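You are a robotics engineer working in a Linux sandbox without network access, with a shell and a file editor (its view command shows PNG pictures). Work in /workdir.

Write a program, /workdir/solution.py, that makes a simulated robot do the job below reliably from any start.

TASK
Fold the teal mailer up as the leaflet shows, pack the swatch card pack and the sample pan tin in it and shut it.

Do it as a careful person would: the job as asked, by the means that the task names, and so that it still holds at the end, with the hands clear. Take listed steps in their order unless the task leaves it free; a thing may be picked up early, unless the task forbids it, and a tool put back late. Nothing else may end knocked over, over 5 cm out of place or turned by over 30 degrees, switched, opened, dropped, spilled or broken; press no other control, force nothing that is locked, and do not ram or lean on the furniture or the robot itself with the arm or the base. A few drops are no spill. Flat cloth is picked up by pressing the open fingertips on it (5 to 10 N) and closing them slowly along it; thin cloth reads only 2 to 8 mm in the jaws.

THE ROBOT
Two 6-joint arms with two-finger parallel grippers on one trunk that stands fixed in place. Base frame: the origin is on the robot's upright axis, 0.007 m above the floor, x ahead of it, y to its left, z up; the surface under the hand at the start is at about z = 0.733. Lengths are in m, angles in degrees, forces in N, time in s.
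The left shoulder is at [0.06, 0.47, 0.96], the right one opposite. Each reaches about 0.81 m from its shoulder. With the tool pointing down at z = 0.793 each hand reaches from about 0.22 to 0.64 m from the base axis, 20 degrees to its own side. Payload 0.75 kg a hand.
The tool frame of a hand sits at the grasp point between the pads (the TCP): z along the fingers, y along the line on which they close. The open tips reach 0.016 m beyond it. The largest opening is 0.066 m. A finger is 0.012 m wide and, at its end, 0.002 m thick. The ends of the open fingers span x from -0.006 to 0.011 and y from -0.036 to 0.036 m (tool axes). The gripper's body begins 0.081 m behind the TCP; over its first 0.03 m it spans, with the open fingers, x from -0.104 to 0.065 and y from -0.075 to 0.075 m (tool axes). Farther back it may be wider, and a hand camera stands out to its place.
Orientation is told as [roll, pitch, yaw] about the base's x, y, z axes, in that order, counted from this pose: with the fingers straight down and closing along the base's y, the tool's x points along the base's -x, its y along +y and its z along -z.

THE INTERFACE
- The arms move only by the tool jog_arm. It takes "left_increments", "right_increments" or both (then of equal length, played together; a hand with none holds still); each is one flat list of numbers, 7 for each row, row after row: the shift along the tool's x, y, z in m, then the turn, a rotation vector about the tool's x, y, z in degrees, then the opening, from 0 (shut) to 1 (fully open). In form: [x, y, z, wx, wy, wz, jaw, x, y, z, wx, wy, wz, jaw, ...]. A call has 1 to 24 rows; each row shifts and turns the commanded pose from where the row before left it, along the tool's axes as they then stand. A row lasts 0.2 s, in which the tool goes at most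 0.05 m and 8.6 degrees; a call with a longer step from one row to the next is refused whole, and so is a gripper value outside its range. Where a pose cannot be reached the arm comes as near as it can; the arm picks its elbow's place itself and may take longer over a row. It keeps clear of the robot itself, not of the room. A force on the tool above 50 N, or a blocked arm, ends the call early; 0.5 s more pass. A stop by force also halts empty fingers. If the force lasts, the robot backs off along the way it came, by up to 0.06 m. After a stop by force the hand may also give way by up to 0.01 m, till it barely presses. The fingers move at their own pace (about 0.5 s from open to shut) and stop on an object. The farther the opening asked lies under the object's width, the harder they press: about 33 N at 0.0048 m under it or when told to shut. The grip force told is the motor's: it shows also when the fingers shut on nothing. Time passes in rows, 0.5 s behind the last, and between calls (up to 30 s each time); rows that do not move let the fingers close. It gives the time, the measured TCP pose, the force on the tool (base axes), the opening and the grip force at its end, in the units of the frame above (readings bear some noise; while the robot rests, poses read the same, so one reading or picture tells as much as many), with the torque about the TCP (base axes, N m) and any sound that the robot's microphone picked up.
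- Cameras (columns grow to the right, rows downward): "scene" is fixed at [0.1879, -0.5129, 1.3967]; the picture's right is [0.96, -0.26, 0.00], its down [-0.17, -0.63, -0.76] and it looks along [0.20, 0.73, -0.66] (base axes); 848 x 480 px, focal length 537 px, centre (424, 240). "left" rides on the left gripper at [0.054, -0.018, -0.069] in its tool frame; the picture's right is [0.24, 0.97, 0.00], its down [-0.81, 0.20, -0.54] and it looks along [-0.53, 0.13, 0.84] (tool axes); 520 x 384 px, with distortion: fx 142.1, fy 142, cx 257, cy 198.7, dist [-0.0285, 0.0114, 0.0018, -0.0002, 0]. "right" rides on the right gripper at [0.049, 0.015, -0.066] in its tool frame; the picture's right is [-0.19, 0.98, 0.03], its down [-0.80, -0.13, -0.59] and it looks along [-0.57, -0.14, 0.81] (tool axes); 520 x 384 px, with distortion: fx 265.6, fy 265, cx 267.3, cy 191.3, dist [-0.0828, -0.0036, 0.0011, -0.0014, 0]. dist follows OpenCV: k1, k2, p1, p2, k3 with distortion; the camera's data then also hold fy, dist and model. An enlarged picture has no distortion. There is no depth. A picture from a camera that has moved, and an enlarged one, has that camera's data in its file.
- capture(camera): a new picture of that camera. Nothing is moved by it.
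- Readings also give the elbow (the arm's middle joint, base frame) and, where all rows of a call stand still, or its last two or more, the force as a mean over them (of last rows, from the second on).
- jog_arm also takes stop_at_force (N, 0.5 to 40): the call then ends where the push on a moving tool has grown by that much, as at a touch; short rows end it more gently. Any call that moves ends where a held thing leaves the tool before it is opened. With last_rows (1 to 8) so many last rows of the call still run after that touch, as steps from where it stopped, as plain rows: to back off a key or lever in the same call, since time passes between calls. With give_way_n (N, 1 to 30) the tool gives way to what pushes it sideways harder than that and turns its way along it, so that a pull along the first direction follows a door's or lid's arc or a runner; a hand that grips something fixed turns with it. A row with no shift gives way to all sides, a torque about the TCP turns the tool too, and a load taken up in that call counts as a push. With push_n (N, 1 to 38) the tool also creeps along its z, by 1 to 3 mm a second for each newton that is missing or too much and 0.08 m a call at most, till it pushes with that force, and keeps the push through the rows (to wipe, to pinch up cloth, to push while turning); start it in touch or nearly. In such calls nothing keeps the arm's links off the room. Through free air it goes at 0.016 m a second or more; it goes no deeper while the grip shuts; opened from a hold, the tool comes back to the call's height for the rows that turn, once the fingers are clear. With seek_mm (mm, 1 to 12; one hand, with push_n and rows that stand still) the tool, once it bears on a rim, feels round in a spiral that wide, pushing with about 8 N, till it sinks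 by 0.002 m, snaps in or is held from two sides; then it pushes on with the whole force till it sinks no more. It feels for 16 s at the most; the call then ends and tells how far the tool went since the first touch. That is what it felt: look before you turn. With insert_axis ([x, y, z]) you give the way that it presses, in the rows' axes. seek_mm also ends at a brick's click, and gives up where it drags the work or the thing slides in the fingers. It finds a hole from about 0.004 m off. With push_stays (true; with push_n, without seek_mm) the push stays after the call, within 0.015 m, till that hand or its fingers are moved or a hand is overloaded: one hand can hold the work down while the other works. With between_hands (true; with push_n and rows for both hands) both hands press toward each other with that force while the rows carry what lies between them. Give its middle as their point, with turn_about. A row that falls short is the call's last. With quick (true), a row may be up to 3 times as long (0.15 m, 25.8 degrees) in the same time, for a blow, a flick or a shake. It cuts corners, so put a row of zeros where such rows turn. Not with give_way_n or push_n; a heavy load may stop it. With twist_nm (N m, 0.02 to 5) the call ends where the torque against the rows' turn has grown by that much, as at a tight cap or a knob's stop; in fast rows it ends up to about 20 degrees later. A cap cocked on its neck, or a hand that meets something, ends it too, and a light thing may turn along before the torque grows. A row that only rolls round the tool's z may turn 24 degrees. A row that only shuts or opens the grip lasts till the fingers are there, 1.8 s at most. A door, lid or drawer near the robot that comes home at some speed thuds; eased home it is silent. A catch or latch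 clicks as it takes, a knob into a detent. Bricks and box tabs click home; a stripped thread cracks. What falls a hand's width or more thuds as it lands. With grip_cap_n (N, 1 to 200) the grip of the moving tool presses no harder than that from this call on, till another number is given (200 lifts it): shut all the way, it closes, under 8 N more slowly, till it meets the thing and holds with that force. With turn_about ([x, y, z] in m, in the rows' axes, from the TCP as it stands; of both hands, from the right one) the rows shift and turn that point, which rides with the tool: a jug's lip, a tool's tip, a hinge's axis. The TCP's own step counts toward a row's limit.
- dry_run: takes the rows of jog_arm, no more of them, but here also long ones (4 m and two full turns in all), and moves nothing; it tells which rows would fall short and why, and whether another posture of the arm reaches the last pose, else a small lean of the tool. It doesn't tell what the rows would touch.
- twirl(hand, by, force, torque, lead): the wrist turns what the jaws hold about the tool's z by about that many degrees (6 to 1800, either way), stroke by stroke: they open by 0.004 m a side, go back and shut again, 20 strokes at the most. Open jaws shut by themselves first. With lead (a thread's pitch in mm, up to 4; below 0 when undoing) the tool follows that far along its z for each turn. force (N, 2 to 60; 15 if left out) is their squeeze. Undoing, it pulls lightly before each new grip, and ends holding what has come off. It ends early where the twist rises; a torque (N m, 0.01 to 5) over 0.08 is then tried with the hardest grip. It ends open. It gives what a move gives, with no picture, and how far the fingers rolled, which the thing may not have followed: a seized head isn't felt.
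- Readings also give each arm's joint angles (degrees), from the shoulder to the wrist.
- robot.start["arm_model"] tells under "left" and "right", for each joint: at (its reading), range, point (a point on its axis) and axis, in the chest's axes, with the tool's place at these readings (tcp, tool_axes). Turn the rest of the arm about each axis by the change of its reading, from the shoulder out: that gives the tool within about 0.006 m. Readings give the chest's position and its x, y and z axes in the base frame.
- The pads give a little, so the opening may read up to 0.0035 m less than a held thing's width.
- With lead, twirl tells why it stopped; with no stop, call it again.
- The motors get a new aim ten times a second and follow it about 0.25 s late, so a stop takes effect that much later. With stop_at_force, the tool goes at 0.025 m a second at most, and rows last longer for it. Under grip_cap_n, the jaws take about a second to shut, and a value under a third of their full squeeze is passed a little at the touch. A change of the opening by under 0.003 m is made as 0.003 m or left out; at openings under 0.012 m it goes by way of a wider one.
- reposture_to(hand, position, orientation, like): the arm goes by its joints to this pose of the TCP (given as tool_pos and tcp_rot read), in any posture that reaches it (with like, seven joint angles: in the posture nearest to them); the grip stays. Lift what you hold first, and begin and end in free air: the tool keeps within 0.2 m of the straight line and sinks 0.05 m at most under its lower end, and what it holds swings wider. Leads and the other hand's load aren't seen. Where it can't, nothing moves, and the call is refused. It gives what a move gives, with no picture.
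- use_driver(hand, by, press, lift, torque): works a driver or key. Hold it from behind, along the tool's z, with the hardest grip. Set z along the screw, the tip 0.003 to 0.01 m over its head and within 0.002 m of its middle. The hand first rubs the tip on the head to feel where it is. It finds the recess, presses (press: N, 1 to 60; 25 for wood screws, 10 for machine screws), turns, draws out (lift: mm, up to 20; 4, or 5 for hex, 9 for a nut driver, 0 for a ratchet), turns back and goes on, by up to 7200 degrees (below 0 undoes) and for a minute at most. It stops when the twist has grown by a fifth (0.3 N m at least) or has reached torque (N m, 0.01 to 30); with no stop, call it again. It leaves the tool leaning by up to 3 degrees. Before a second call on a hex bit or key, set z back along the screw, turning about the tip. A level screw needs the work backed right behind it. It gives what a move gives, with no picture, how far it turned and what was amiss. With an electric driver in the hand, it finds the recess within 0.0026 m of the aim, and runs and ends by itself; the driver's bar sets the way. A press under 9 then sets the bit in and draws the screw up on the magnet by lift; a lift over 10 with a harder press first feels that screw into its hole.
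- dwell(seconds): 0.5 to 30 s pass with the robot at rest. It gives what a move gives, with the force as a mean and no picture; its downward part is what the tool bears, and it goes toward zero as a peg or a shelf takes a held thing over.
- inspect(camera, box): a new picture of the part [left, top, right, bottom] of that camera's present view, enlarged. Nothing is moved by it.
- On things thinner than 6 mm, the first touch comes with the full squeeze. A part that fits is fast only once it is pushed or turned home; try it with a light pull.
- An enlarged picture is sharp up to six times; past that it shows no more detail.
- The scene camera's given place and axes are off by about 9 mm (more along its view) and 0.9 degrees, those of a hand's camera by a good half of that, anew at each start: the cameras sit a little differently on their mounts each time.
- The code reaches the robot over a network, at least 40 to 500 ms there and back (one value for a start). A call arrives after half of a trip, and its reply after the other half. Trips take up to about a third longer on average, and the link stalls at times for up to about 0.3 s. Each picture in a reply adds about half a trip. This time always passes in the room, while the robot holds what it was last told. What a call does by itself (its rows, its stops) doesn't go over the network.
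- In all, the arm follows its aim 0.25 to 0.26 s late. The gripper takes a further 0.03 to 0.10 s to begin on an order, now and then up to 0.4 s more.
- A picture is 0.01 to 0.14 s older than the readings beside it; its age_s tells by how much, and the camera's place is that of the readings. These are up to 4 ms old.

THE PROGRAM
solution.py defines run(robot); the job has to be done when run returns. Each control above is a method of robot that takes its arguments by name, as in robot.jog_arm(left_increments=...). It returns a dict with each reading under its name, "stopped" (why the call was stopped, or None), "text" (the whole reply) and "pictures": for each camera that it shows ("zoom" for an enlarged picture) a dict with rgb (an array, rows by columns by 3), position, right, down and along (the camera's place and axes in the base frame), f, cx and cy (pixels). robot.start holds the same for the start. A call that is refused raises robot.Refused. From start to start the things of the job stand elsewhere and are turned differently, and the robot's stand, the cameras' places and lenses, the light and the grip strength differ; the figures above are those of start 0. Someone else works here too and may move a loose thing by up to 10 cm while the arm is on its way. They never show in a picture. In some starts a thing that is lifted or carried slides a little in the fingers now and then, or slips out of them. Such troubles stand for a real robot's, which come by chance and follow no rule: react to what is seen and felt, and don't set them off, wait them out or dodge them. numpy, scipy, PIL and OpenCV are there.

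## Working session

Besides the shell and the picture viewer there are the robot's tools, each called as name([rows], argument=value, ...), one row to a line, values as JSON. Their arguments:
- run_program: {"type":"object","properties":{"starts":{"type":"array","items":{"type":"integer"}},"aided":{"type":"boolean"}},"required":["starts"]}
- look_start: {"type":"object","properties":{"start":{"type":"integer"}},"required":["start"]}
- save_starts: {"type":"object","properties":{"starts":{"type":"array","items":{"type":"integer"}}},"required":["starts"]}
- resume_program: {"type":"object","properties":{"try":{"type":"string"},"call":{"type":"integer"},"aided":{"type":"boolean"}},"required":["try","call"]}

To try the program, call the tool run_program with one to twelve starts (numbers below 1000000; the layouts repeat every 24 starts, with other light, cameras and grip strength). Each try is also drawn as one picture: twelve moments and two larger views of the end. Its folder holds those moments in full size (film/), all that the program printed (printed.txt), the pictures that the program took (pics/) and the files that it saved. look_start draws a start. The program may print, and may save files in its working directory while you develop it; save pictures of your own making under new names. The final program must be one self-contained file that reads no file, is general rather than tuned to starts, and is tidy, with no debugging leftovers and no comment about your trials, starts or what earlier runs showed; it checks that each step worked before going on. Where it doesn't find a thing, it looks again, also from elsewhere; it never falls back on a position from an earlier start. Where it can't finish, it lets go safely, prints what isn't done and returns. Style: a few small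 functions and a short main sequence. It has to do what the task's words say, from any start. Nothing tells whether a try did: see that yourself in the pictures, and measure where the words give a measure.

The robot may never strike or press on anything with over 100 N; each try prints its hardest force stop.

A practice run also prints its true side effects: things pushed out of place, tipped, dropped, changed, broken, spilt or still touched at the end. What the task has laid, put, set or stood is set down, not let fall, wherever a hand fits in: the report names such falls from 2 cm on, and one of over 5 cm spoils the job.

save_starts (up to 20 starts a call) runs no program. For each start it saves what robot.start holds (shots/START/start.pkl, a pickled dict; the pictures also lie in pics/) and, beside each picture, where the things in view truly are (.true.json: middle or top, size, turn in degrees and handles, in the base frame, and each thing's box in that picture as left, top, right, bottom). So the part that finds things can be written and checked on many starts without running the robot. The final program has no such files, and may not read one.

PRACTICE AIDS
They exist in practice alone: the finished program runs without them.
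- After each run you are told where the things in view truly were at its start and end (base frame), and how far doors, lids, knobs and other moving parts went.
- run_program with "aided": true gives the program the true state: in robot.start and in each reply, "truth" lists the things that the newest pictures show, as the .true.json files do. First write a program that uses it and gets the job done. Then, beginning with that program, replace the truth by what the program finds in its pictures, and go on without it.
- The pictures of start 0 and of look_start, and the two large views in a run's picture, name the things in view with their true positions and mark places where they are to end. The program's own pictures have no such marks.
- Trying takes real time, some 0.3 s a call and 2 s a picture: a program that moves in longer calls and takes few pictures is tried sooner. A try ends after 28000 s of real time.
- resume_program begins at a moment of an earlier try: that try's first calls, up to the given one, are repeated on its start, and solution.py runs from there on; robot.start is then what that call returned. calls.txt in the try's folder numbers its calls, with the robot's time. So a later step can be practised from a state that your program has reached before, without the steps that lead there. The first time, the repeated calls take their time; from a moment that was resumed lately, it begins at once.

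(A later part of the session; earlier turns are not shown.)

```bash
cd /workdir && cat src/d_*.py src/e_*.py
```

```text
# ---------------------------------------------------------------- moving the arms

OPEN = 66.0
SAG = 3.3 * Z  # of an arm that was told to stay where it is
ERROR_SPREAD = np.array([1.5, 1, 1, 3, 2, 3, 2, 2, 2, 0.4, 0.4, 0.4, 5, 5, 5, 1, 1, 1])


def lead(q, way):
    """How far the soft joints must be commanded beyond q against their weight and friction."""
    fore = FOREARM * sin(q[1] + q[2]) + 70 * sin(q[1] + q[2] + q[4])
    reach = fore + UPPER_ARM[0] * cos(q[1]) + UPPER_ARM[2] * sin(q[1])
    friction = np.array([0.15, 0.57 + 0.00124 * reach, 0.47, 0.14, 0.23, 0.14])
    return friction * way - [0, 0.0027 * reach - 0.62, 0.0008 * fore, 0, 0.2, 0]


class Trouble(Exception):
    """A step can't be done."""


class Arm:
    """One arm: what it was told, where it should be, and how its readings differ from the truth."""

    def __init__(self, name, side, start):
        self.name, self.side = name, side
        self.error = np.zeros(18)  # joint offsets, the foot's pose, the camera's pose
        self.way = np.zeros(6)  # which way each joint last turned
        self.jaw = 1000 * start[name + "_gripper_width"]
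        self.read(start)
        self.aim = self.reading
        self.lens = View(start["pictures"][name])
        self.mount = inv(self.reading) @ self.lens.told
        self.command = pose(self.reading[:3, 3] + SAG, DOWN)

    def read(self, reply):
        self.reading = read_pose(reply, self.name)
        self.force = np.array(reply.get(self.name + "_mean force", reply[self.name + "_force"]))
        self.width = 1000 * reply[self.name + "_gripper_width"]

    def foot(self, error):
        return pose(shoulder(self.side)) @ nudge(error[6:12]) @ pose(-shoulder(self.side))

    def true_pose(self, reading, error):
        return self.foot(error) @ forward(self.side, inverse(self.side, reading) + error[:6])

    def camera_pose(self, view, error):
        return self.true_pose(view.reading, error) @ inv(view.reading) @ view.told @ nudge(error[12:])

    def now(self):
        return self.true_pose(self.reading, self.error)

    def joints(self, T):
        return inverse(self.side, inv(self.foot(self.error)) @ T) - self.error[:6]

    def row(self, T, jaw):
        """The row that takes the tool to the true pose T, leading each joint by its friction."""
        q = self.joints(T)
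        self.way = np.clip(self.way + (q - self.joints(self.aim)) / 0.1, -1, 1)
        command = forward(self.side, q + lead(q, self.way))
        step = inv(self.command) @ command
        self.command, self.aim, self.jaw = command, T, jaw
        return [float(v) for v in (*step[:3, 3] / 1000, *rotvec(step[:3, :3]), np.clip(jaw / OPEN, 0, 1))]

    def restart(self):
        self.command, self.aim, self.way = pose(SAG) @ self.reading, self.now(), np.zeros(6)

    def trim(self, gain):
        """Takes up a part of what the hand, in free air, is off its aim."""
        now = self.now()
        turn = rot(gain * rotvec(now[:3, :3] @ self.aim[:3, :3].T))
        self.command = pose((self.command + gain * (now - self.aim))[:3, 3], turn @ self.command[:3, :3])


class Rig:
    """Both arms and the cameras."""

    def __init__(self, robot):
        self.robot = robot
        self.arms = {1: Arm("right", 1, robot.start), -1: Arm("left", -1, robot.start)}
        self.scene_error = np.zeros(6)
        self.carrying = False

    def play(self, paths, **options):
        """Runs side -> [(pose, jaw), ...], one entry a row."""
        count, first = max(map(len, paths.values())), 0
        while first < count:
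            rows = {self.arms[s].name + "_increments":
                    [v for k in range(first, min(count, first + 24)) for v in self.arms[s].row(*path[min(k, len(path) - 1)])]
                    for s, path in paths.items()}
            self.reply = self.robot.jog_arm(**rows, **options)
            for arm in self.arms.values():
                arm.read(self.reply)
            stop = self.reply["stopped"] or "out of reach" in self.reply["text"] and "a pose was out of reach"
            if stop:
                paths = {s: paths.get(s, [(arm.aim, arm.jaw)]) for s, arm in self.arms.items()}
                for arm in self.arms.values():
                    arm.restart()
                if self.carrying or "left the tool" not in stop:
                    raise Trouble(stop)
            first += int(re.search(r"row (\d+)", stop)[1]) if stop else 24

    def move(self, goals, jaws=None, step=18.0, turn=5.0, **options):
        """Takes hands through side -> pose or list of poses, in step with each other."""
        jaws = jaws or {}
        goals = {**{s: self.arms[s].aim for s in jaws}, **goals}
        routes = {s: [self.arms[s].aim, *np.reshape(g, (-1, 4, 4))] for s, g in goals.items()}
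        paths = {s: [] for s in routes}
        for k in range(1, max(map(len, routes.values()))):
            legs = {s: (r[min(k - 1, len(r) - 1)], r[min(k, len(r) - 1)]) for s, r in routes.items()}
            count = 1 + int(max(max(norm((B - A)[:3, 3]) / step, norm(rotvec(A[:3, :3].T @ B[:3, :3])) / turn)
                                for A, B in legs.values()))
            for s, (A, B) in legs.items():
                paths[s] += [(blend(A, B, (i + 1) / count), jaws.get(s, self.arms[s].jaw)) for i in range(count)]
        return self.play(paths, **options)

    def travel(self, side, via, goal, jaw):
        """Takes a hand through free air by its joints, so that it can turn far without meeting their ends.

        It does most of its rolling at the pose via."""
        arm = self.arms[side]
        first, middle, last = (arm.joints(T) for T in (arm.aim, via, goal))
        rolls = [np.clip(q[5] + (q[3] - middle[3]) * cos((q[4] + middle[4]) / 2), -165, 165) for q in (first, last)]
        stops = [first, np.r_[middle[:5], rolls[0]], np.r_[middle[:5], rolls[1]], last]
        steps = np.vstack([np.linspace(a, b, 2 + int(abs(b - a).max() / 4))[1:] for a, b in zip(stops, stops[1:])])
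        self.move({side: [arm.true_pose(forward(side, q), arm.error) for q in steps] + [goal]}, {side: jaw}, turn=6.5)
        arm.trim(0.6)

    def settle(self, side, goal, within=1.3):
        """Goes to a pose in free air, and comes at it anew while the soft joints fall short of it."""
        arm = self.arms[side]
        self.move({side: [goal] * 2})
        for gain in (0.8, 0.6, 0.5, 0.4):
            if norm((arm.now() - goal)[:3, 3]) < within:
                break
            arm.trim(gain)
            short = arm.true_pose(forward(side, arm.joints(goal) - np.copysign(0.25, arm.way)), arm.error)
            self.move({side: [short, short, blend(short, goal, 0.5), goal, goal]})

    def touch(self, side, goal, depth=0.0):
        """Lowers the hand to goal and on till it sinks no more; leaves it aimed depth mm under that touch."""
        arm = self.arms[side]
        self.move({side: goal}, step=4)
        for _ in range(8):
            before = arm.now()[2, 3]
            self.move({side: pose(-2 * Z) @ arm.aim})
            if before - arm.now()[2, 3] < 0.4 and (arm.now() - arm.aim)[2, 3] > 3 and arm.force[2] > 6:
                break
        else:
            raise Trouble("the hand met nothing where it should have touched down")
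        touched = arm.now()
        self.move({side: pose((touched[2, 3] - depth - arm.aim[2, 3]) * Z) @ arm.aim})
        return touched

    def look(self, side, points=None):
        """A picture from a hand's camera, enlarged to these points if any are given."""
        arm = self.arms[side]
        if points is None:
            view = arm.lens = View(self.robot.capture(camera=arm.name)["pictures"][arm.name])
        else:
            uv, seen = arm.lens.pixels(carry(inv(arm.now() @ arm.mount @ nudge(arm.error[12:])), points))
            box = [int(v) for v in (*np.maximum(uv[seen].min(0) - 12, 0), *np.minimum(uv[seen].max(0) + 12, arm.lens.size))]
            view = View(self.robot.inspect(camera=arm.name, box=box)["pictures"]["zoom"])
        view.side, view.reading = side, arm.reading
        view.pose = arm.camera_pose(view, arm.error)
        return view

    def look_from_scene(self, point, size):
        """An enlarged picture of the scene camera that shows size mm around a point."""
        lens, point = self.scene.lens, np.array([point], float)
        half = 0.5 * size * lens["f"] / carry(inv(self.scene.pose), point)[0, 2] * self.scene.size / self.scene.size[1]
        half = np.minimum(half, self.scene.size / 2)
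        middle = np.clip(self.scene.project(point)[0][0], half, self.scene.size - half)
        box = [int(v) for v in (*(middle - half), *(middle + half))]
        view = View(self.robot.inspect(camera="scene", box=box)["pictures"]["zoom"])
        view.side, view.pose = 0, view.told @ nudge(self.scene_error)
        return view

    def calibrate(self, sightings, blank):
        """Fits the errors of arms and cameras to [(view, pose of the blank in it, covariance)]; gives the blank's pose."""
        floor = np.diag([0.4, 0.4, 0.4, 0.1, 0.1, 0.1]) ** 2
        weights = [np.linalg.cholesky(inv(cov + floor * abs(view.side))).T for view, _, cov in sightings]
        spread = np.r_[100, 100, 15, 20, 9, 9, 15, 0.9, 0.9, 0.9, ERROR_SPREAD, ERROR_SPREAD]

        def unpack(v):
            return blank @ nudge([*v[:3], 0, 0, v[3]]), v[4:10], {1: v[10:28], -1: v[28:]}

        def misfit(v):
            placed, scene_error, errors = unpack(v)
            parts = [v / spread]
            for (view, seen, _), weight in zip(sightings, weights):
                s = view.side
                camera = self.arms[s].camera_pose(view, errors[s]) if s else view.told @ nudge(scene_error)
                off = seen @ inv(placed) @ camera
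                parts.append(weight @ np.r_[off[:3, 3], rotvec(off[:3, :3])])
            return np.concatenate(parts)

        first = np.r_[np.zeros(4), self.scene_error, self.arms[1].error, self.arms[-1].error]
        result = least_squares(misfit, first, x_scale=spread, loss="soft_l1", f_scale=3, max_nfev=15)
        placed, self.scene_error, errors = unpack(result.x)
        self.scene.pose = self.scene.told @ nudge(self.scene_error)
        for s, arm in self.arms.items():
            q = arm.joints(arm.aim)
            arm.error = errors[s]
            arm.aim = arm.true_pose(forward(s, q), arm.error)
        return placed


def tool(z, y):
    """Orientation with the fingers along z, closing along y as nearly as may be."""
    x = unit(np.cross(y, z))
    return np.c_[x, np.cross(unit(z), x), unit(z)]


def parked(side):
    return pose([300, -400 * side, 1010], DOWN)


def survey(rig):
    """Finds the flat blank and calibrates both arms on it."""
    views = {name: View(picture) for name, picture in rig.robot.start["pictures"].items()}
    rig.scene = views["scene"]
    blank, _ = search_blank(views.values(), 742)
    sightings = []
    for s in (1, -1):
        rig.move({-s: parked(-s)})
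        middle = carry(blank, [0, 40, 0])
        spot = np.array([np.clip(middle[0], 340, 420), -s * max(-s * middle[1], -30), middle[2]])
        for dx, dy, height, roll, pitch, yaw in ((0, 60, 190, 0, 0, 0), (30, 40, 120, 40, 0, 0), (0, 0, 100, 15, -25, 40),
                                                 (-30, 0, 90, 35, 0, 90), (40, 80, 110, -10, 15, 130), (50, 20, 100, 10, 20, 50)):
            R = rot(s * roll * X) @ rot(pitch * Y) @ rot(s * yaw * Z) @ DOWN
            rig.move({s: [pose(spot + [dx, -s * dy, 0] - height * R[:, 2], R)] * 3})
            view = rig.look(s)
            fit = fit_blank(view, blank, 10)
            if fit:
                sightings.append((view, *fit))
        rig.move({s: parked(s)})
        blank = rig.calibrate(sightings, blank)
    view = rig.look_from_scene(carry(blank, [0, 60, 0]), 450)
    fit = fit_blank(view, blank, 3)
    if fit:
        sightings.append((view, *fit))
    return rig.calibrate(sightings, blank)


# ---------------------------------------------------------------- hand poses at the mailer

MIRROR = np.diag([-1.0, 1, 1, 1])


def lean(tilt, azimuth=0, roll=0):
    """A right hand that leans from upright toward an azimuth of the mailer; at roll 0 it closes along its lean."""
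    return rot(azimuth * Z) @ rot(tilt * Y) @ rot(roll * Z) @ tool(-Z, -X)


def tip(point, R, finger=0.0):
    """Tool pose that puts the fingertip which lies at this y of the tool on a point."""
    return pose(point, R) @ pose([-2.6, -finger, -16])


def sweep(first, last, step=8):
    return np.linspace(first, last, 2 + int(abs(last - first) / step))


ASIDE = tip([240, -10, 110], lean(10))
ABOVE = tip([160, -35, 205], lean(27))


class Job:
    """The robot and what is known of the mailer. Poses are given for the right hand and mirrored for the left."""

    def __init__(self, rig, frame):
        self.rig, self.frame = rig, frame
        self.angles = {name: 0.0 for name in PANELS}

    def world(self, s, poses):
        poses = np.reshape(poses, (-1, 4, 4))
        return self.frame @ (poses if s > 0 else MIRROR @ poses @ np.diag([1, -1, 1, 1]))

    def local(self, s, T):
        T = inv(self.frame) @ T
        return T if s > 0 else MIRROR @ T @ np.diag([1, -1, 1, 1])

    def go(self, s, poses, jaw=None, **options):
        return self.rig.move({s: self.world(s, poses)}, None if jaw is None else {s: jaw}, **options)

    def follow(self, s, keys, step):
        """Goes through (pose, jaw) pairs, opening or closing the jaws along the way."""
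        arm = self.rig.arms[s]
        route, path = [(arm.aim, arm.jaw)] + [(self.world(s, T)[0], jaw) for T, jaw in keys], []
        for (A, a), (B, b) in zip(route, route[1:]):
            count = 1 + int(max(norm((B - A)[:3, 3]), abs(b - a), 1.5 * norm(rotvec(A[:3, :3].T @ B[:3, :3]))) / step)
            path += [(blend(A, B, u), a + u * (b - a)) for u in np.arange(1, count + 1) / count]
        self.rig.play({s: path})

    def travel(self, s, T, jaw):
        """Goes to a pose in free air, round by the hand's own side."""
        step = inv(self.hand(s)) @ T
        if norm(step[:3, 3]) < 60 and norm(rotvec(step[:3, :3])) < 20:
            return self.go(s, T, jaw)
        self.rig.travel(s, *self.world(s, [ASIDE, T]), jaw)

    def settle(self, s, T):
        self.rig.settle(s, self.world(s, T)[0])

    def hand(self, s):
        return self.local(s, self.rig.arms[s].now())

    def shift(self, s, *offsets, **options):
        """Moves the hand through offsets from where it is aimed."""
        here = self.local(s, self.rig.arms[s].aim)
        return self.go(s, [pose(offset) @ here for offset in offsets], **options)

    def grip(self, s, jaw, **options):
        self.rig.move({s: [self.rig.arms[s].aim] * 3}, {s: jaw}, **options)
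        return self.rig.arms[s].width

    def press(self, s, T, depth, jaw=0, above=50):
        """Comes down on a pose and presses depth mm beyond the touch. Gives how far above the pose it touched."""
        self.travel(s, pose(above * Z) @ T, jaw)
        self.settle(s, pose(7 * Z) @ T)
        return (self.local(s, self.rig.touch(s, self.world(s, T)[0], depth)) - T)[2, 3]

    def look(self, s, changes=()):
        """Looks at the mailer from above a hand's side; changes are the angles expected of creases that were worked on."""
        self.angles.update(changes)
        self.travel(s, ABOVE, OPEN)
        poses = panel_poses(self.angles)
        points = np.vstack([carry(self.frame @ poses[name], rim_samples(PANELS[name][3], 20)[0]) for name in PANELS])
        self.locate(self.rig.look(s, points), list(changes))

    def wait(self, seconds):
        self.rig.robot.dwell(seconds=seconds)


def lift_edge(job, s, crease, length, angle=45):
    """Presses a fingertip against the cut edge of a flat side flap and carries the edge up round its crease."""
    def at(turn, radius, dz=0.0):
        return tip(np.array([*crease, CARD / 2 + dz]) + radius * (cos(turn) * X + sin(turn) * Z), lean(15), -OPEN / 2)

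    for attempt in range(5):
        floor = job.press(s, at(0, length + 3 + attempt % 3), 2, OPEN)
        job.go(s, at(0, length - 9, floor - 2), step=2)
        job.go(s, at(0, length - 9, floor + 3), step=0.3)
        job.go(s, [at(turn, length - 8) for turn in sweep(10, angle)], step=3)
        if norm((job.hand(s) - at(0, 0))[[0, 2], 3]) > length - 3:
            job.wait(10)
            return job.go(s, at(angle - 10, length + 15), step=4)
    raise Trouble("a flap won't come up off the table")
```

```bash
cd /workdir && cat src/f_*.py src/g_*.py src/h_*.py src/i_*.py src/j_*.py
```

```text
# ---------------------------------------------------------------- the front and back walls

END = {"front": -1, "back": 1}


def ear_grip(wall, angle, ear, slant, flip):
    """The hand's pose with a wall's ear between its fingers, which slant in from the ear's top corner."""
    R = tool([-cos(slant), -END[wall] * sin(slant), 0], flip * Z)
    name = wall + " ear", 1
    return panel_poses({wall: angle, name: ear})[name] @ tip([98, END[wall] * 90, CARD / 2], R)


def start_wall(job, wall):
    """Lifts a wall's ear off the table, pinches it and raises the wall by it."""
    def grip(a, ear):
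        return ear_grip(wall, a, ear, slant, 1)

    y, (slant, angle, ear) = END[wall] * 90, {"back": (22, 82, 22), "front": (8, 60, 56)}[wall]
    lift_edge(job, 1, (80, END[wall] * 76), 47)
    R = grip(0, 50)[:3, :3]
    job.travel(1, tip([137, y, 40], R, -10), 20)
    job.settle(1, tip([137, y, 5], R, -10))
    job.go(1, [tip([80 + r * cos(a), y, CARD / 2 + r * sin(a)], R, -10)
               for a, r in ((4, 40), (15, 36), (25, 30), (35, 24), (45, 18))], step=5)
    job.go(1, [grip(0, 50)] * 3, 0)
    job.go(1, [grip(a, np.interp(a, [10, angle], [50, ear])) for a in sweep(0, angle)], step=5, turn=3)
    job.wait(20)
    job.go(1, [grip(0.8 * angle, 15 + ear / 2), grip(0.57 * angle, 30)], step=5, turn=3)
    job.grip(1, 20)
    job.go(1, grip(0.57 * angle, 30) @ pose(-50 * Z))
    job.look(1, {wall: 0.53 * angle, (wall + " ear", 1): 27})


def overbend_wall(job, wall, angle):
    """Cranks a raised wall over to an angle by its ear and holds it there, so that its crease takes a set."""
    def grip(a):
        return ear_grip(wall, a, np.interp(a, [now, max(105, now + 5), 130], [ear, -5, -22]), 37, -END[wall])

    now, ear = job.angles[wall], job.angles[wall + " ear", 1]
    job.travel(1, grip(now) @ pose(-50 * Z), 24)
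    job.settle(1, grip(now))
    job.grip(1, 0)
    job.go(1, [grip(a) for a in sweep(now, 120)], step=5, turn=3)
    job.go(1, [grip(a) for a in sweep(120, angle)], step=5, turn=3)
    job.wait(30)
    job.go(1, grip(angle))
    job.go(1, [grip(a) for a in sweep(angle, 105)] + [ear_grip(wall, 90, -8, 37, -END[wall])], step=5, turn=3)
    job.grip(1, 24)
    job.go(1, ear_grip(wall, 90, -8, 37, -END[wall]) @ pose(-50 * Z))
    job.look(1, {wall: 85, (wall + " ear", 1): -4, (wall + " ear", -1): -10})


# ---------------------------------------------------------------- the ears and the side walls

def hold_flat(job, s):
    """Holds the mailer down by a flat side panel. Gives the way back out."""
    T = tip([128, 0, CARD], lean(42, 0, 90))
    job.press(s, T, 8, 60)
    return [pose(3 * Z) @ T, pose(50 * Z) @ T]


def hold_front(job, s, x=22, slant=38, height=42, entry=88):
    """Pinches the front wall, sets it upright and presses the mailer down by it. Gives the way back out."""
    def at(angle, up):
        return panel_poses({"front": angle})["front"] @ tip([x, -51.5 - up, CARD / 2], tool([-sin(slant), cos(slant), 0], Z))

    out = pose(52 * (cos(entry) - cos(job.angles["front"])) * Y)
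    way = [out @ at(entry, 85), out @ at(entry, height + 6), at(88, height)]
    job.travel(s, way[0], 56)
    job.go(s, way[1:])
    job.settle(s, way[2])
    job.grip(s, 0)
    job.go(s, at(88, height - 6))
    return [at(88, height), at(entry, height + 6), at(entry, 85)]


def let_go(job, s, way):
    job.go(s, way[0])
    job.grip(s, max(50, job.rig.arms[s].jaw))
    job.go(s, way[1:])
    job.travel(s, ASIDE, OPEN)


def fold_ear(job, s, wall, angle):
    """Sweeps an ear of an upright wall round to an angle with a fingertip, and holds it there."""
    def at(turn, gap=0.0, out=38):
        poses = panel_poses({wall: job.angles[wall], (wall + " ear", 1): turn})
        azimuth = 4 if e < 0 else np.interp(turn, [0, 100], [0, -22])
        return tip(carry(poses[wall + " ear", 1], [80 + out, e * 84, -gap]), lean(52, azimuth, 15 * e))

    e, now = END[wall], job.angles[wall + " ear", s]
    job.travel(s, at(now, 18, 70) @ pose(-20 * Z), 0)
    job.go(s, at(now, 18))
    job.go(s, [at(turn, 2) for turn in sweep(now, angle)], step=8)
    job.wait(25)
    job.go(s, [at(turn, 2) for turn in sweep(angle, 55)], step=8)
    job.go(s, at(55, 2) @ pose(-45 * Z))
    job.look(s, {wall: 78, (wall + " ear", s): 85})


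def stand_back_wall(job, s):
    """Pushes the back wall upright from behind."""
    def at(angle, gap=0.0):
        return tip(carry(panel_poses({"back": angle})["back"], [64, 100, -gap]), lean(62, 28, 214))

    job.travel(s, at(70, 22) @ pose(-75 * Z), 0)
    job.go(s, at(70, 22))
    job.go(s, [at(75), at(92), at(70, 22)], step=5)
    job.go(s, at(70, 22) @ pose(-75 * Z))
    job.look(s, {"back": 84})


def astride(x, z, tilt=0, jaw=0, y=0):
    """The hand over a side wall, leaning away from the lid, with its inner fingertip at x and z."""
    return tip([x, y, z], rot((30 - 0.6 * max(tilt, 0)) * X) @ lean(tilt), jaw / 2)


def raise_side(job, s):
    """Lifts a side flap and pushes it up with the back of a finger until its outer wall stands."""
    lift_edge(job, s, (148.1, -27), 54.9)
    job.travel(s, astride(214, 45, 47), 0)
    job.settle(s, astride(213, 5, 47))
    job.go(s, [astride(83.3 + r * cos(a), r * sin(a), 47) for a, r in zip(sweep(2.6, 108), np.linspace(111, 94, 15))], step=5)
    job.wait(20)
    job.go(s, [astride(110, 90, 47), astride(150, 65, 47), astride(145, 42, 47)], step=8)


def crease_top(job, s):
    """Stands a raised outer wall up and folds the strip along its top over."""
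    job.go(s, [astride(83.3 + 70.6 * cos(a), CARD / 2 + 70.6 * sin(a), 47) for a in sweep(40, 92)], step=4)
    job.go(s, [astride(x, z, 47) for x, z in ((76, 70), (70, 67), (68, 60), (68, 53))], step=2)
    job.wait(20)
    job.go(s, [astride(x, z, 47) for x, z in ((72, 70), (100, 72), (145, 50))], step=5)


def roll_inner(job, s):
    """Holds the outer wall up with one finger and rolls the inner wall down with the other, till its tab meets the base."""
    def rolled(angle):
        x, z = 77.5 - 46 * cos(angle) - 1.5 * sin(angle), 61.5 - 46 * sin(angle) + 1.5 * cos(angle)
        tilt = np.interp(angle, [-55, -20, 0, 50], [58, 35, 25, 0])
        jaw = min((86 - x) / cos(tilt), OPEN)
        return astride(x, z, tilt, jaw, -tilt / 6), jaw

    first = rolled(-55)[0]
    job.follow(s, [(pose(offset) @ first, OPEN) for offset in ([62, 0, 0], [40, 0, -4], [20, 0, -1], [0, 0, 0])], step=5)
    job.follow(s, [rolled(angle) for angle in sweep(-55, 76)], step=3)
    job.go(s, [astride(79, 17)] * 3, 0, step=2)


def latch_inner(job, s):
    """Pinches a rolled wall shut at its foot and draws its tab down into the slot."""
    for _ in range(4):
        job.go(s, astride(78, 11), 24, step=2)
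        job.go(s, [astride(79, 11), astride(79, 11)])
        job.go(s, [astride(80, 11)] * 4, 0)
        if job.grip(s, 0) < 10.5:
            break
    job.grip(s, 0, grip_cap_n=6)
    height = job.hand(s)[2, 3]
    for _ in range(6):
        job.shift(s, -4 * Z, step=2)
        if "click" in job.rig.reply["text"] or job.hand(s)[2, 3] < height - 4:
            break
    job.go(s, astride(80, 11), step=4)
    job.grip(s, 30, grip_cap_n=200)
    job.shift(s, 70 * Z)
    job.look(s, {("outer", s): 90, ("top", s): 85, ("inner", s): 93, "back": 88})


def press_top(job, s):
    """Presses a rolled wall's tab right home."""
    job.travel(s, astride(77, 100), 0)
    job.settle(s, astride(77, 68))
    job.go(s, [astride(77, 50), astride(77, 50), astride(77, 80)], step=3)
    job.look(s, {("top", s): 92, ("inner", s): 88})


# ---------------------------------------------------------------- the lid

def behind_wing(lid, wing, gap, out=40, up=55):
    poses = panel_poses({"back": 89, "lid": lid, ("wing", 1): wing})
    return tip(carry(poses["wing", 1], [72 + out, 109.4 + up, -gap]), lean(74, np.interp(wing, [0, 150], [9, -15]), 6))


def fold_wing(job, s, angle):
    """Sweeps a wing of the upright lid forward with a fingertip."""
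    lid, now = job.angles["lid"], job.angles["wing", s]
    job.travel(s, behind_wing(lid, now, 18, 75), 0)
    job.settle(s, behind_wing(lid, now, 18))
    job.go(s, [behind_wing(lid, turn, 2) for turn in sweep(now, angle)], step=8)
    job.wait(25)
    job.go(s, [behind_wing(lid, turn, 2) for turn in sweep(angle, 60)] + [behind_wing(lid, 60, 50)], step=8)
    job.look(s, {("wing", s): 89})


def fold_tuck(job, angle):
    """Pinches the tuck flap from its side and bends it forward."""
    def grip(turn, down=0):
        poses = panel_poses({**job.angles, "tuck": turn})
        return pose(-down * Z) @ poses["tuck"] @ tip([42, 240, CARD / 2], tool([-cos(22), -sin(22), 0], -Z))

    now = job.angles["tuck"]
    job.travel(1, grip(now) @ pose(-55 * Z), 30)
    job.settle(1, grip(now))
    job.grip(1, 0)
    job.go(1, [grip(turn, 5) for turn in sweep(now, angle)], step=5, turn=3)
    job.wait(15)
    job.go(1, [grip(turn, 2) for turn in sweep(angle, 0.56 * angle)], step=5, turn=3)
    job.grip(1, 24)
    job.go(1, grip(0.56 * angle) @ pose(-60 * Z))
    job.look(1, {"lid": 3, "tuck": 0.56 * angle})


def on_tuck(lid, tuck, out, gap=2):
    poses = panel_poses({"back": 89.5, "lid": lid, "tuck": tuck})
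    return tip(carry(poses["tuck"], [3, 209.3 + out, -gap]), lean(*(np.interp(lid, [0, 50], ends) for ends in ((30, 47), (-50, -80), (70, 95)))))


def on_lid(lid, gap=2, out=70):
    return tip(carry(panel_poses({"back": 89.5, "lid": lid})["lid"], [3, 109.4 + out, -gap]), lean(42, 20, -15))


def lower_lid(job):
    """Pushes the lid half down by the root of its tuck flap, and lays the other hand on it."""
    lid, tuck = job.angles["lid"], job.angles["tuck"]
    job.travel(1, on_tuck(lid, tuck, 16, 30), 0)
    job.settle(1, on_tuck(lid, tuck, 16, 10))
    job.go(1, [on_tuck(turn, tuck + 8, 16, -1) for turn in sweep(lid, 58)], step=3)
    job.travel(-1, on_lid(58, 40), 0)
    job.go(-1, on_lid(58, 8))
    job.go(-1, on_lid(58, -1), step=3)
    job.go(1, on_tuck(58, tuck, 16, 20))


def tuck_in(job):
    """Bends the tuck flap in behind the front wall while the other hand presses the lid down."""
    tuck = job.angles["tuck"]
    job.go(1, on_tuck(58, tuck, 38, 20))
    job.go(1, [on_tuck(56, turn, 38) for turn in sweep(tuck, 122)], step=4)
    for lid, turn, out in ((62, 122, 35), (68, 122, 29), (73, 122, 22)):
        job.rig.move({1: job.world(1, on_tuck(lid, turn, out)), -1: job.world(-1, on_lid(lid, -2))}, step=2)
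    job.shift(1, [0, -30, 20], [40, -40, 60], step=6)
    job.go(-1, [on_lid(turn, -3) for turn in sweep(73, 92)], step=3)
    job.wait(30)
    job.shift(-1, 50 * Z)


# ---------------------------------------------------------------- the things to pack

HAND = np.array([[x, s * y, z] for s in (1, -1) for x, y, z in (
    (20, 75, -74), (-20, 75, -74), (27, 59, -53), (-28, 59, -53), (-112, 22, -94), (63, 30, -73), (0, 36, 16))])


def slack(side, T):
    """How far (mm or degrees) a pose is from the ends of the joints and from the robot's platform."""
    q, corners = inverse(side, T), carry(T, HAND)
    return min(68 - q[1], q[2] - 22, 170 - abs(q[3]), q[4] - 10, 122 - q[4], 170 - abs(q[5]),
               (corners[:, ::2] - [175, 835]).max(1).min())


def clasp(tilt):
    """The hand round a thing's long sides, in the thing's frame."""
    return tip([0, 2, 5], rot(tilt * X) @ tool(-Z, X))


def pack(job, s, item, x):
    rig = job.rig
    T = max((item @ pose(R=rot(turn * Z)) @ clasp(17) for turn in (0, 180)), key=lambda T: slack(s, T))
    rig.travel(s, parked(s), pose(60 * Z) @ T, OPEN)
    rig.settle(s, pose(22 * Z) @ T)
    rig.move({s: T}, step=5)
    job.grip(s, 0, grip_cap_n=14)
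    job.grip(s, 0)
    rig.move({s: pose(100 * Z) @ T}, step=12)
    T = pose([s * x, 4, CARD]) @ clasp(17)
    rig.travel(s, *job.world(s, [pose([170, -20, 130]) @ T, pose([90, -12, 85]) @ T]), 0)
    job.go(s, [pose([0, -12, 85]) @ T], step=12)
    job.settle(s, pose(68 * Z) @ T)
    job.go(s, T, step=5)
    job.grip(s, rig.arms[s].width + 8)
    job.go(s, pose([0, -8, 80]) @ T, step=8, grip_cap_n=200)


def shove(job, s, start, end):
    """Pushes a thing along the mailer's floor, away from the hand's side."""
    def at(x, z):
        return tip([x, 4, z], rot(17 * X) @ tool(-Z, X))
    job.go(s, at(start, 80), 0)
    job.go(s, [at(start, 10), at(end, 10), at(end + 5, 10), at(end + 5, 85)], step=5)
    job.shift(s, [30, -25, 10], [190, -25, 30])


# ---------------------------------------------------------------- the job

def fold_walls(job):
    way = hold_flat(job, -1)
    job.look(1)
    for wall in ("back", "front"):
        start_wall(job, wall)
    for wall in ("front", "back"):
        overbend_wall(job, wall, 155)
    for wall in ("back", "front"):
        fold_ear(job, 1, wall, 145)
    let_go(job, -1, way)


def fold_sides(job):
    for s in (-1, 1):
        way = hold_front(job, -s)
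        job.look(s, {"front": 88})
        if s < 0:
            for wall in ("back", "front"):
                fold_ear(job, s, wall, 145)
            stand_back_wall(job, s)
        raise_side(job, s)
        crease_top(job, s)
        roll_inner(job, s)
        latch_inner(job, s)
        press_top(job, s)
        if s < 0:
            let_go(job, -s, way)
    let_go(job, -1, way)


def crease_lid(job):
    way = hold_front(job, -1)
    job.look(1)
    fold_tuck(job, 112)
    fold_wing(job, 1, 150)
    let_go(job, -1, way)
    way = hold_front(job, 1, 10, 8, 36, 72)
    job.look(-1)
    fold_wing(job, -1, 150)
    let_go(job, 1, way)
```

```bash
cd /workdir && cat dev/devtools.py dev/last_run.py dev/tail.py dev/smoke.py dev/sub.py dev/audit.py dev/ortho.py dev/looks.py dev/vis.py dev/startviews.py; cat lg
```

```text
import pickle, os, time, json
np.set_printoptions(precision=1,suppress=True,linewidth=200)
SHORT={'front wall':'front','back wall':'back','lid':'lid','tuck flap':'tuck'}
for _n,_s in(('right',1),('left',-1)):
    for _a,_b in(('front ear','front ear'),('back ear','back ear'),('lid wing','wing'),('outer wall','outer'),('wall top','top'),('inner wall','inner')): SHORT[_n+' '+_a]=(_b,_s)
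def nm(k): return k if isinstance(k,str) else ('R' if k[1]>0 else 'L')+{'front ear':'fe','back ear':'be'}.get(k[0],k[0][:3])
class Spy:
    def __init__(s,robot):
        s._r=robot; s.start=robot.start; s.Refused=robot.Refused; s.truth={}; s.n=0; s.t=0; s.fresh=set(); s._note(robot.start)
    def _note(s,r):
        s.t=r.get('t',s.t)
        if r.get('truth'):
            s.fresh=set()
            for t in r['truth']:
                k=t['name'].replace('teal mailer ',''); k=SHORT.get(k,k); s.truth[k]=t; s.fresh.add(k)
    def __getattr__(s,name):
        def f(**k):
            r=getattr(s._r,name)(**k); s.n+=1; s._note(r)
            if name=='jog_arm':
                x=[l for l in r['text'].split('\n') if not l.startswith(('left_','right_','chest','t:')) and 'allow' not in l]
                if x:
                    s.warned=s.__dict__.get('warned',0)+('left the tool' not in x[0])
                    if s.warned<4 and 'left the tool' not in x[0]: print('  !!',s.n,' | '.join(x).replace('approached as far as the arm can','').replace('(1 is at the shoulder)','')[:170])
            return r
        return f
    def angles(s): return ' '.join(f"{nm(k)}={t['now']:.0f}{'' if k in s.fresh else '?'}" for k,t in sorted(s.truth.items(),key=lambda a:nm(a[0])) if 'now' in t and abs(t['now'])>.5)
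    def changes(s):
        old=s.__dict__.setdefault('shown',{}); out=[]
        for k,t in sorted(s.truth.items(),key=lambda a:nm(a[0])):
            if 'now' in t and abs(t['now']-old.get(k,0))>1.2: old[k]=t['now']; out.append(f"{nm(k)}={t['now']:.0f}")
        return ' '.join(out)
    def box(s):
        t=s.truth['teal mailer']; return pose(1000*np.array(t['centre'])-1.5*Z,rot(t['yaw']*Z))
class _P(pickle.Pickler):
    def persistent_id(s,o): return o.__name__ if isinstance(o,type) and globals().get(o.__name__) is o and o.__module__==__name__ else None
class _U(pickle.Unpickler):
    def persistent_load(s,n): return globals()[n]
def dump(o,path):
    with open(path,'wb') as f: _P(f).dump(o)
def load(path): return _U(open(path,'rb')).load()
def checkpoint(name,spy,rig,**kw):
    rig.move({s:a.aim for s,a in rig.arms.items()})
    r=rig.robot; rig.robot=None
    dump((rig,spy.n,spy.truth,kw),name+'.ck'); rig.robot=r
    print('CHECKPOINT',name,'call',spy.n,'t',spy.t)
def restore(path,spy):
    rig,spy.n,truth,kw=load('/workdir/runs/'+path+'.ck'); rig.robot=spy; spy.truth={**truth,**spy.truth}
    if type(spy._r).__name__=='Mock': spy._r.mock(rig)
    st=spy.start; first=pickle.load(open('/workdir/shots/%s/start.pkl'%path.split('/')[0].split('start')[1],'rb')); spy.start=first
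    new=Rig(spy); spy.start=st
    for a,b in((rig,new),(rig.arms[1],new.arms[1]),(rig.arms[-1],new.arms[-1])):
        for k,v in b.__dict__.items(): a.__dict__.setdefault(k,v)
    return rig,kw
VERBOSE=False
class Lab:
    def __init__(s,robot,ck=None):
        s.spy=Spy(robot)
        if ck: s.rig,kw=restore(ck,s.spy); s.__dict__.update(kw)
        else: s.rig=Rig(s.spy); s.B=survey(s.rig)
        if not hasattr(s,'T2W'): s.T2W=s.B@inv(s.spy.box())
        s.job=Job(s.rig,s.B); s.sync(); s.job.locate=s.cheat
    def cheat(s,view,loose):
        if MOCK: return
        z=s.zoom([0,20,50],330); prior=(s.job.frame,dict(s.job.angles)); s.sync()
        pickle.dump(dict(n=s.spy.n,views=[(v.lens,v.pose,v.side) for v in(view,z)],prior=prior,loose=loose,true=(s.T2W@s.spy.box(),dict(s.job.angles)),tilt=s.spy.truth['teal mailer']['tilt'],
            hands={h:(a.now(),a.width) for h,a in s.rig.arms.items()}),open('looks.pkl','ab'))
    def item(s,name):
        t=s.spy.truth[name]; l,w,h=1000*np.array(t['size']); return s.T2W@pose(1000*np.array(t['centre'])-h/2*Z,rot((t['yaw']-90)*Z)),(w,l,h)
    def sync(s):
        B=s.T2W@s.spy.box(); B[2,3]=s.B[2,3]; s.job.frame=s.B=B
        s.job.angles.update({k:t['now'] for k,t in s.spy.truth.items() if 'now' in t})
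    def at(s,p,R,tip=(2.6,0,15.5)): return s.B@pose(p,R)@pose(-np.array(tip))
    def rep(s,h,tip=(2.6,0,15.5),tag=''):
        a=s.rig.arms[h]; f=lambda T:carry(inv(s.B)@T,tip); D=inv(s.B)@s.T2W@s.spy.box()
        print(s.spy.n,tag,'RL'[h<0],f(a.aim),f(a.now())-f(a.aim),'F',(a.force@s.B[:3,:3]).round().astype(int),'box',D[:3,3].round().astype(int),round(rotvec(D[:3,:3])[2]),s.spy.truth['teal mailer']['tilt'],s.spy.angles())
    def zoom(s,p,size=200): return s.rig.look_from_scene(carry(s.B,p),size)
    def ck(s,name): checkpoint(name,s.spy,s.rig,B=s.B,T2W=s.T2W)
    def trace(s,on=True):
        global TRACE
        TRACE=s if on else None
TRACE=None; TIP={1:(2.6,0,16),-1:(2.6,0,16)}
_play=Rig.play
def _traced(rig,paths,**o):
    L=TRACE; state=lambda:(L.job.frame,dict(L.job.angles)) if MOCK else (L.T2W@L.spy.box(),{k:t['now'] for k,t in L.spy.truth.items() if 'now' in t})
    if L: before=state(); hands={h:(a.aim,a.jaw) for h,a in rig.arms.items()}
    ok=None
    try: _play(rig,paths,**o)
    except Trouble as e: ok=e
    if L:
        import traceback; who=[f'{f.name}:{f.lineno}' for f in traceback.extract_stack() if callable(globals().get(f.name)) and f.name!='_traced'][-1]
        pickle.dump((f'{L.spy.n} {who}',paths,hands,before,state()),open('moves.pkl','ab'))
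        D=inv(L.B)@L.T2W@L.spy.box(); i=lambda v:' '.join(f'{x:.0f}' for x in v); out=f'{L.spy.n}'
        for h in paths:
            a=rig.arms[h]; f=lambda T:carry(inv(L.B)@T,TIP[h])
            out+=f" {'RL'[h<0]}({i(f(a.aim))}) e({i(f(a.now())-f(a.aim))}) F({i(a.force@L.B[:3,:3])}) w{a.width:.0f}"
        print(out,f"box({i(D[:3,3])} y{rotvec(D[:3,:3])[2]:.0f} t{L.spy.truth['teal mailer']['tilt']})",L.spy.changes(),*re.findall(r'heard: \w+',rig.reply['text']),file=open('log.txt','a'))
    if ok: raise ok
Rig.play=_traced
def note(*a): print('#',*a,file=open('log.txt','a'))
MOCK=False
def run(robot):
    L=Lab(robot,'053_start23/walls'); rig=L.rig; job=L.job; L.trace()
    fold_sides(job); job.look(1); L.ck('box')
    T,size=L.item('swatch card pack'); pack(job,1,T,-20); shove(job,1,-20+size[0]/2+14,-64+size[0]+2); job.look(1)
    job.travel(1,ASIDE,OPEN)
    T,size=L.item('sample pan tin'); pack(job,-1,T,24); job.shift(-1,[30,-17,10],[190,-17,30]); job.look(-1)
    print([carry(inv(job.frame),L.item(n)[0][:3,3]) for n in('swatch card pack','sample pan tin')]); L.ck('packed')
    crease_lid(job); job.look(1); job.travel(-1,ASIDE,0); L.ck('creased'); lower_lid(job); tuck_in(job); job.travel(1,ASIDE,0); job.look(-1,{'lid':90,'tuck':88}); job.look(1)

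_run=run
def run(robot):
    try: _run(robot)
    except (Trouble,robot.Refused) as e:
        import traceback; print('TROUBLE',str(e)[:70],[f'{f.name}:{f.lineno}' for f in traceback.extract_tb(e.__traceback__)[1:4]])
        if MOCK: raise
# kinematic stand-in for the robot: catches typos, over-long rows and joint limits before a real try
import io,contextlib,sys,traceback
exec(open('solution.py').read())
class Mock:
    class Refused(Exception): pass
    def __init__(s):
        s.start=pickle.load(open('/workdir/shots/23/start.pkl','rb')); s.start['truth']=json.load(open('/workdir/shots/23/pics/000_scene.true.json'))['things']
        s.T={h:read_pose(s.start,h) for h in('left','right')}; s.w={h:.066 for h in s.T}; s.warn={}; s.n=0
    def mock(s,rig):
        s.T={a.name:a.command for a in rig.arms.values()}
    def jog_arm(s,**k):
        r=dict(s.start); r['truth']=None; s.n+=1
        for h,sd in(('left',-1),('right',1)):
            for row in np.reshape(k.get(h+'_increments',[]),(-1,7)):
                assert norm(row[:3])<=.05 and norm(row[3:6])<=8.6,(s.n,h,row)
                s.T[h]=s.T[h]@nudge(np.r_[row[:3]*1000,row[3:6]]); s.w[h]=row[6]*.066
                q=inverse(sd,s.T[h])
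                if q[1]>69 or q[2]<14 or abs(q[3])>172 or not 8<q[4]<124 or abs(q[5])>173: s.warn[s.n,h]=q.round()
            r[h+'_tool_pos']=s.T[h][:3,3]/1000; r[h+'_tcp_rot']=Rotation.from_matrix(s.T[h][:3,:3]@DOWN).as_euler('xyz',degrees=True); r[h+'_gripper_width']=s.w[h]
        return r
    def dwell(s,**k): return s.jog_arm()
    def dry_run(s,**k): return {'text':'every row is in reach'}
    def capture(s,camera): return {'pictures':s.start['pictures']}
    def inspect(s,camera,box): return {'pictures':{'zoom':s.start['pictures'][camera]}}
os.makedirs('/tmp/smoke',exist_ok=True); os.chdir('/tmp/smoke'); os.system('rm -f moves.pkl log.txt'); m=Mock()
Rig.touch=lambda s,side,goal,depth=0:(s.move({side:goal}),goal)[1]
MOCK=True; Rig.settle=lambda s,side,goal,within=0:s.move({side:goal})
_le=lift_edge
def lift_edge(*a,**k):
    h=Job.hand; Job.hand=lambda j,s:pose(20*X)@h(j,s); _le(*a,**k); Job.hand=h
_restore=restore
def restore(path,spy):
    spy.truth={}; return _restore(path,spy)
try:
    with contextlib.redirect_stdout(io.StringIO()): run(m)
    print('smoke ok',m.n,list(m.warn.items())[:6])
except Exception: print(traceback.format_exc()[-900:])
def sub(f,a,b):
    import glob; f=glob.glob(f'/workdir/src/{f}_*.py')[0] if len(f)==1 else f
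    s=open(f).read(); assert s.count(a)==1,(f,a,s.count(a)); open(f,'w').write(s.replace(a,b))
def redef(f,name,new):
    """replace a function/method (by name) with new source"""
    import glob,ast; f=glob.glob(f'/workdir/src/{f}_*.py')[0] if len(f)==1 else f
    s=open(f).read(); L=s.split('\n'); n=[x for x in ast.walk(ast.parse(s)) if isinstance(x,(ast.FunctionDef,ast.ClassDef)) and x.name==name]; assert len(n)==1,(f,name,len(n))
    a,b=n[0].lineno-1,n[0].end_lineno
    if not new:
        while b<len(L) and not L[b].strip(): b+=1
    L[a:b]=new.strip('\n').split('\n') if new else []; open(f,'w').write('\n'.join(L))
# worst clearances of each call of a traced run (or of the smoke run: argument 's')
import sys; exec(open('/workdir/dev/env.py').read())
d='/tmp/smoke' if sys.argv[1:2]==['s'] else sys.argv[1] if sys.argv[1:] else sorted(glob.glob('/workdir/runs/*'))[-1]
f=open(d+'/moves.pkl','rb'); last=None
while True:
    try: n,paths,hands,(B1,A1),(B2,A2)=pickle.load(f)
    except EOFError: break
    N=max(map(len,paths.values()))
    for h,p in paths.items():
        c={}
        for k in list(range(N-1,-1,-4)):
            u=(k+1)/N; get=lambda h:paths[h][min(k,len(paths[h])-1)] if h in paths else hands[h]
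            for key,v in clearances(h,*get(h),blend(B1,B2,u),{a:round(A1.get(a,0)*(1-u)+u*A2[a]) for a in A2},get(-h)).items():
                if not(key[0] in('f+','f-') and key[1]!='other' and v>-3): c[key]=min(v,c.get(key,99))
        w=worst(c,3,7); names=''.join(x for x in w if x.isalpha())
        if w and names!=last: print(n,'RL'[h<0],w)
        last=names
exec(open('/workdir/dev/env.py').read())
import sys
def ortho(views,z,cell=3,xr=(50,950),yr=(-700,700)):
    g=plane_grid(np.arange(xr[1],xr[0],-cell),np.arange(yr[1],yr[0],-cell),z); P=g.reshape(-1,3)
    out=np.zeros((len(P),3)); best=np.full(len(P),-1.)
    for v in views:
        uv,seen=v.project(P); c=v.sample(v.rgb,uv,seen); d=P-v.pose[:3,3]
        q=seen*v.lens['f']*abs(d[:,2])/norm(d,axis=1)**2*np.where(c.max(1)<75,.01,1)-(~seen)
        out[q>best]=c[q>best]; best=np.maximum(q,best)
    return out.reshape(*g.shape[:2],3).astype(np.uint8)
if __name__=='__main__':
    ims=[]
    for s in map(int,sys.argv[1:]):
        st=pickle.load(open(f'/workdir/shots/{s}/start.pkl','rb')); z=[t for f in glob.glob(f'/workdir/shots/{s}/pics/*.true.json') for t in json.load(open(f))['things'] if t['name']=='teal mailer'][0]['foot_top_z'][0]*1000
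        im=ortho([View(p) for p in st['pictures'].values()],z)
        px=lambda x,y:(int((700-y)/3),int((950-x)/3))
        cv2.line(im,px(170,700),px(170,-700),(255,0,0)); cv2.circle(im,px(385,0),3,(255,0,255),-1)
        for p in carry(B0,RIM): cv2.circle(im,px(*p[:2]),0,(255,0,255),-1)
        cv2.putText(im,str(s),(5,20),0,.7,(255,255,0),2); ims.append(im)
    ims+=[0*im]*(-len(ims)%4)
    cv2.imwrite('/workdir/view/ortho.png',np.vstack([np.hstack(ims[i:i+4]) for i in range(0,len(ims),4)])[...,::-1])
exec(open('/workdir/dev/env.py').read())
def looks(run):
    f=open(glob.glob(f'/workdir/runs/{run}*/looks.pkl')[0],'rb'); out=[]
    while True:
        try: out.append(pickle.load(f))
        except EOFError: return out
def mkview(lens,T,side):
    v=View(lens); v.pose,v.side=T,side; return v
def sheet(ims,cols,w,path='/workdir/view/a.png'):
    h=w*3//4; out=[]
    for im in ims:
        k=min(w/im.shape[1],h/im.shape[0]); im=cv2.resize(im,None,fx=k,fy=k,interpolation=cv2.INTER_AREA); c=np.zeros((h,w,3),np.uint8); c[:im.shape[0],:im.shape[1]]=im[:h,:w]; out.append(c)
    out+=[0*c]*(-len(out)%cols); cv2.imwrite(path,np.vstack([np.hstack(out[i:i+cols]) for i in range(0,len(out),cols)])[...,::-1])
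exec(open('/workdir/dev/looks.py').read())
import sys
def draw(v,frame,angles):
    im=np.ascontiguousarray(v.lens['rgb']).copy(); im[v.robot]//=2; P=stack(inv(v.pose)@frame,angles); pn,pt,_,_=visible_edges(P)
    k=2; im=cv2.resize(im,None,fx=k,fy=k)
    for u in v.pixels(fold(P,pn,pt))[0]: cv2.circle(im,tuple(np.clip(k*u+.5*k,-9,3000).astype(int)),2,(255,0,0),-1)
    for u in match_edges(v,P,2)[0][2]: cv2.circle(im,tuple((k*u+.5*k).astype(int)),2,(255,255,255),-1)
    return im
def test(a,which=0,show=True):
    v=mkview(*a['views'][which]); t=time.time(); F,A,q=fit_mailer(v,*prior(a,v))[:3]; D=inv(a['true'][0])@F; T=a['true'][1]
    if show: print(a['n'],'RL'[v.side<0],f"q{q:.2f} d({D[0,3]:.1f} {D[1,3]:.1f} {rotvec(D[:3,:3])[2]:.1f})",' '.join(f"{nm(k)}{'*'*(k in a['loose'])}{A[k]-T[k]:+.0f}" for k in A if abs(A[k]-T[k])>2.5),f"{time.time()-t:.0f}s"*(time.time()-t>3))
    return draw(v,F,A)

rng=np.random.default_rng(0); KICK=0
def prior(a,v):
    F,A=a['prior']; A=dict(A); T=a['true'][1]
    if isinstance(a['loose'],dict): d=a['loose']
    else:
        lock=[(n,s) for s in(1,-1) if T['top',s]>75 for n in('outer','top','inner','front ear','back ear')]
        d={k:20 if k in a['loose'] else 1.5 if lock and k in('front','back') else 4 for k in list(PANELS)[1:] if k not in lock and (abs(A[k])>3 or k in a['loose'] or k=='lid')}
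    if KICK:
        F=F@nudge(rng.uniform(-1,1,6)*[KICK,KICK,0,0,0,min(KICK/2,25)])
        for k in d: A[k]+=rng.uniform(-1,1)*d[k]*(1 if T['lid']<45 else .1)
    return F,A,d
exec(open('/workdir/dev/looks.py').read())
out={}
for d in sorted(glob.glob('/workdir/shots/*'),key=lambda d:int(d.split('/')[-1])):
    st=pickle.load(open(d+'/start.pkl','rb')); T={t['name']:t for f in glob.glob(d+'/pics/*.true.json') for t in json.load(open(f))['things']}
    t=T['teal mailer']; B=pose(1000*np.array(t['centre'])-1.5*Z,rot(t['yaw']*Z)); V=[]
    for n,p in st['pictures'].items():
        v=View(p); f=fit_blank(v,B,3 if n=='scene' else 10)
        if f: V.append((p,B@inv(f[0]),{'scene':0,'left':-1,'right':1}[n]))
    out[int(d.split('/')[-1])]=(B,V,[T[k] for k in('swatch card pack','sample pan tin') if k in T])
pickle.dump(out,open('/workdir/dev/startviews.pkl','wb')); print([len(v[1]) for v in out.values()])
cat $(ls -d /workdir/runs/* | tail -1)/log.txt | sed "s/-0\([ )]\)/0\1/g"
```

```bash
cd /workdir && python3 dev/ortho.py 0 1 2 3 4 5 6 7 8 9 10 11 && cp view/ortho.png view/o1.png && python3 dev/ortho.py 12 13 14 15 16 17 18 19 20 21 22 23 && cp view/ortho.png view/o2.png; cat dev/env.py; cat shots/0/pics/000_scene.true.json | head -c 3000
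```

```text
import glob
for _f in sorted(glob.glob('/workdir/src/[a-y]_*.py'))+['/workdir/dev/devtools.py','/workdir/dev/coll.py']: exec(compile(open(_f).read(),_f,'exec'))
B0=pose([385,0,742],rot(-90*Z))
def at(p,R,tip=(2.6,0,16),B=B0): return B@pose(p,R)@pose(-np.array(tip,float))
{"time_s": 0.0, "things": [{"name": "teal mailer", "centre": [0.358, 0.144, 0.734], "size": [0.166, 0.103, 0.003], "yaw": -172.0, "tilt": 0, "foot_top_z": [0.733, 0.736], "box": [368, 252, 474, 315]}, {"name": "swatch card pack", "centre": [0.449, -0.189, 0.741], "size": [0.07, 0.047, 0.016], "yaw": 79.0, "tilt": 0, "foot_top_z": [0.733, 0.749], "box": [523, 404, 569, 458]}, {"name": "teal mailer inside", "top": [0.359, 0.14, 0.736], "size": [0.122, 0.076], "yaw": -172.0}, {"name": "sample pan tin", "centre": [0.442, 0.357, 0.742], "size": [0.076, 0.048, 0.019], "yaw": 47.0, "tilt": 0, "foot_top_z": [0.733, 0.752], "box": [414, 188, 449, 219]}, {"name": "teal mailer right lid wing", "centre": [0.287, -0.027, 0.734], "handles": [[0.269, -0.04, 0.734]], "moves": "turns", "axis": [-0.13, 0.99, 0.0], "pivot": [0.308, -0.022, 0.734], "now": 0.0, "shut_open": [90.0, 0.0], "box": [385, 338, 427, 384]}, {"name": "teal mailer left front ear", "centre": [0.449, 0.236, 0.734], "handles": [[0.467, 0.234, 0.734]], "moves": "turns", "axis": [0.13, -0.99, 0.0], "pivot": [0.427, 0.235, 0.734], "now": -0.0, "shut_open": [90.0, 0.0], "box": [437, 232, 468, 251]}, {"name": "teal mailer right back ear", "centre": [0.267, 0.052, 0.734], "handles": [[0.25, 0.053, 0.734]], "moves": "turns", "axis": [-0.13, 0.99, 0.0], "pivot": [0.29, 0.052, 0.734], "now": 0.0, "shut_open": [90.0, 0.0], "box": [362, 315, 399, 342]}, {"name": "teal mailer front wall", "centre": [0.348, 0.223, 0.734], "moves": "turns", "axis": [0.99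, 0.13, 0.0], "pivot": [0.351, 0.195, 0.734], "now": 0.0, "shut_open": [90.0, 0.0], "box": [366, 234, 448, 274]}, {"name": "teal mailer lid", "centre": [0.38, -0.014, 0.734], "moves": "turns", "axis": [-0.99, -0.13, 0.0], "pivot": [0.373, 0.035, 0.734], "now": -0.0, "shut_open": [90.0, 0.0], "box": [404, 311, 514, 386]}, {"name": "teal mailer back wall", "centre": [0.369, 0.064, 0.734], "moves": "turns", "axis": [-0.99, -0.13, 0.0], "pivot": [0.365, 0.093, 0.734], "now": -0.0, "shut_open": [90.0, 0.0], "box": [387, 287, 488, 339]}, {"name": "teal mailer tuck flap", "centre": [0.39, -0.089, 0.734], "handles": [[0.392, -0.106, 0.734]], "moves": "turns", "axis": [-0.99, -0.13, 0.0], "pivot": [0.386, -0.064, 0.734], "now": -0.0, "shut_open": [90.0, 0.0], "box": [432, 355, 522, 409]}, {"name": "teal mailer right outer wall", "centre": [0.247, 0.129, 0.734], "moves": "turns", "axis": [-0.13, 0.99, 0.0], "pivot": [0.276, 0.133, 0.734], "now": -0.0, "shut_open": [90.0, 0.0], "box": [350, 279, 386, 326]}, {"name": "teal mailer right wall top", "centre": [0.215, 0.124, 0.734], "moves": "turns", "axis": [-0.13, 0.99, 0.0], "pivot": [0.218, 0.125, 0.734], "now": -0.0, "shut_open": [90.0, 0.0]}, {"name": "teal mailer right front ear", "centre": [0.246, 0.208, 0.734], "handles": [[0.23, 0.202, 0.734]], "moves": "turns", "axis": [-0.13, 0.99, 0.0], "pivot": [0.268, 0.214, 0.734], "now": -0.0, "shut_open": [90.0, 0.0]}, {"name": "teal mailer right inner wall", "centre": [0.184
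```

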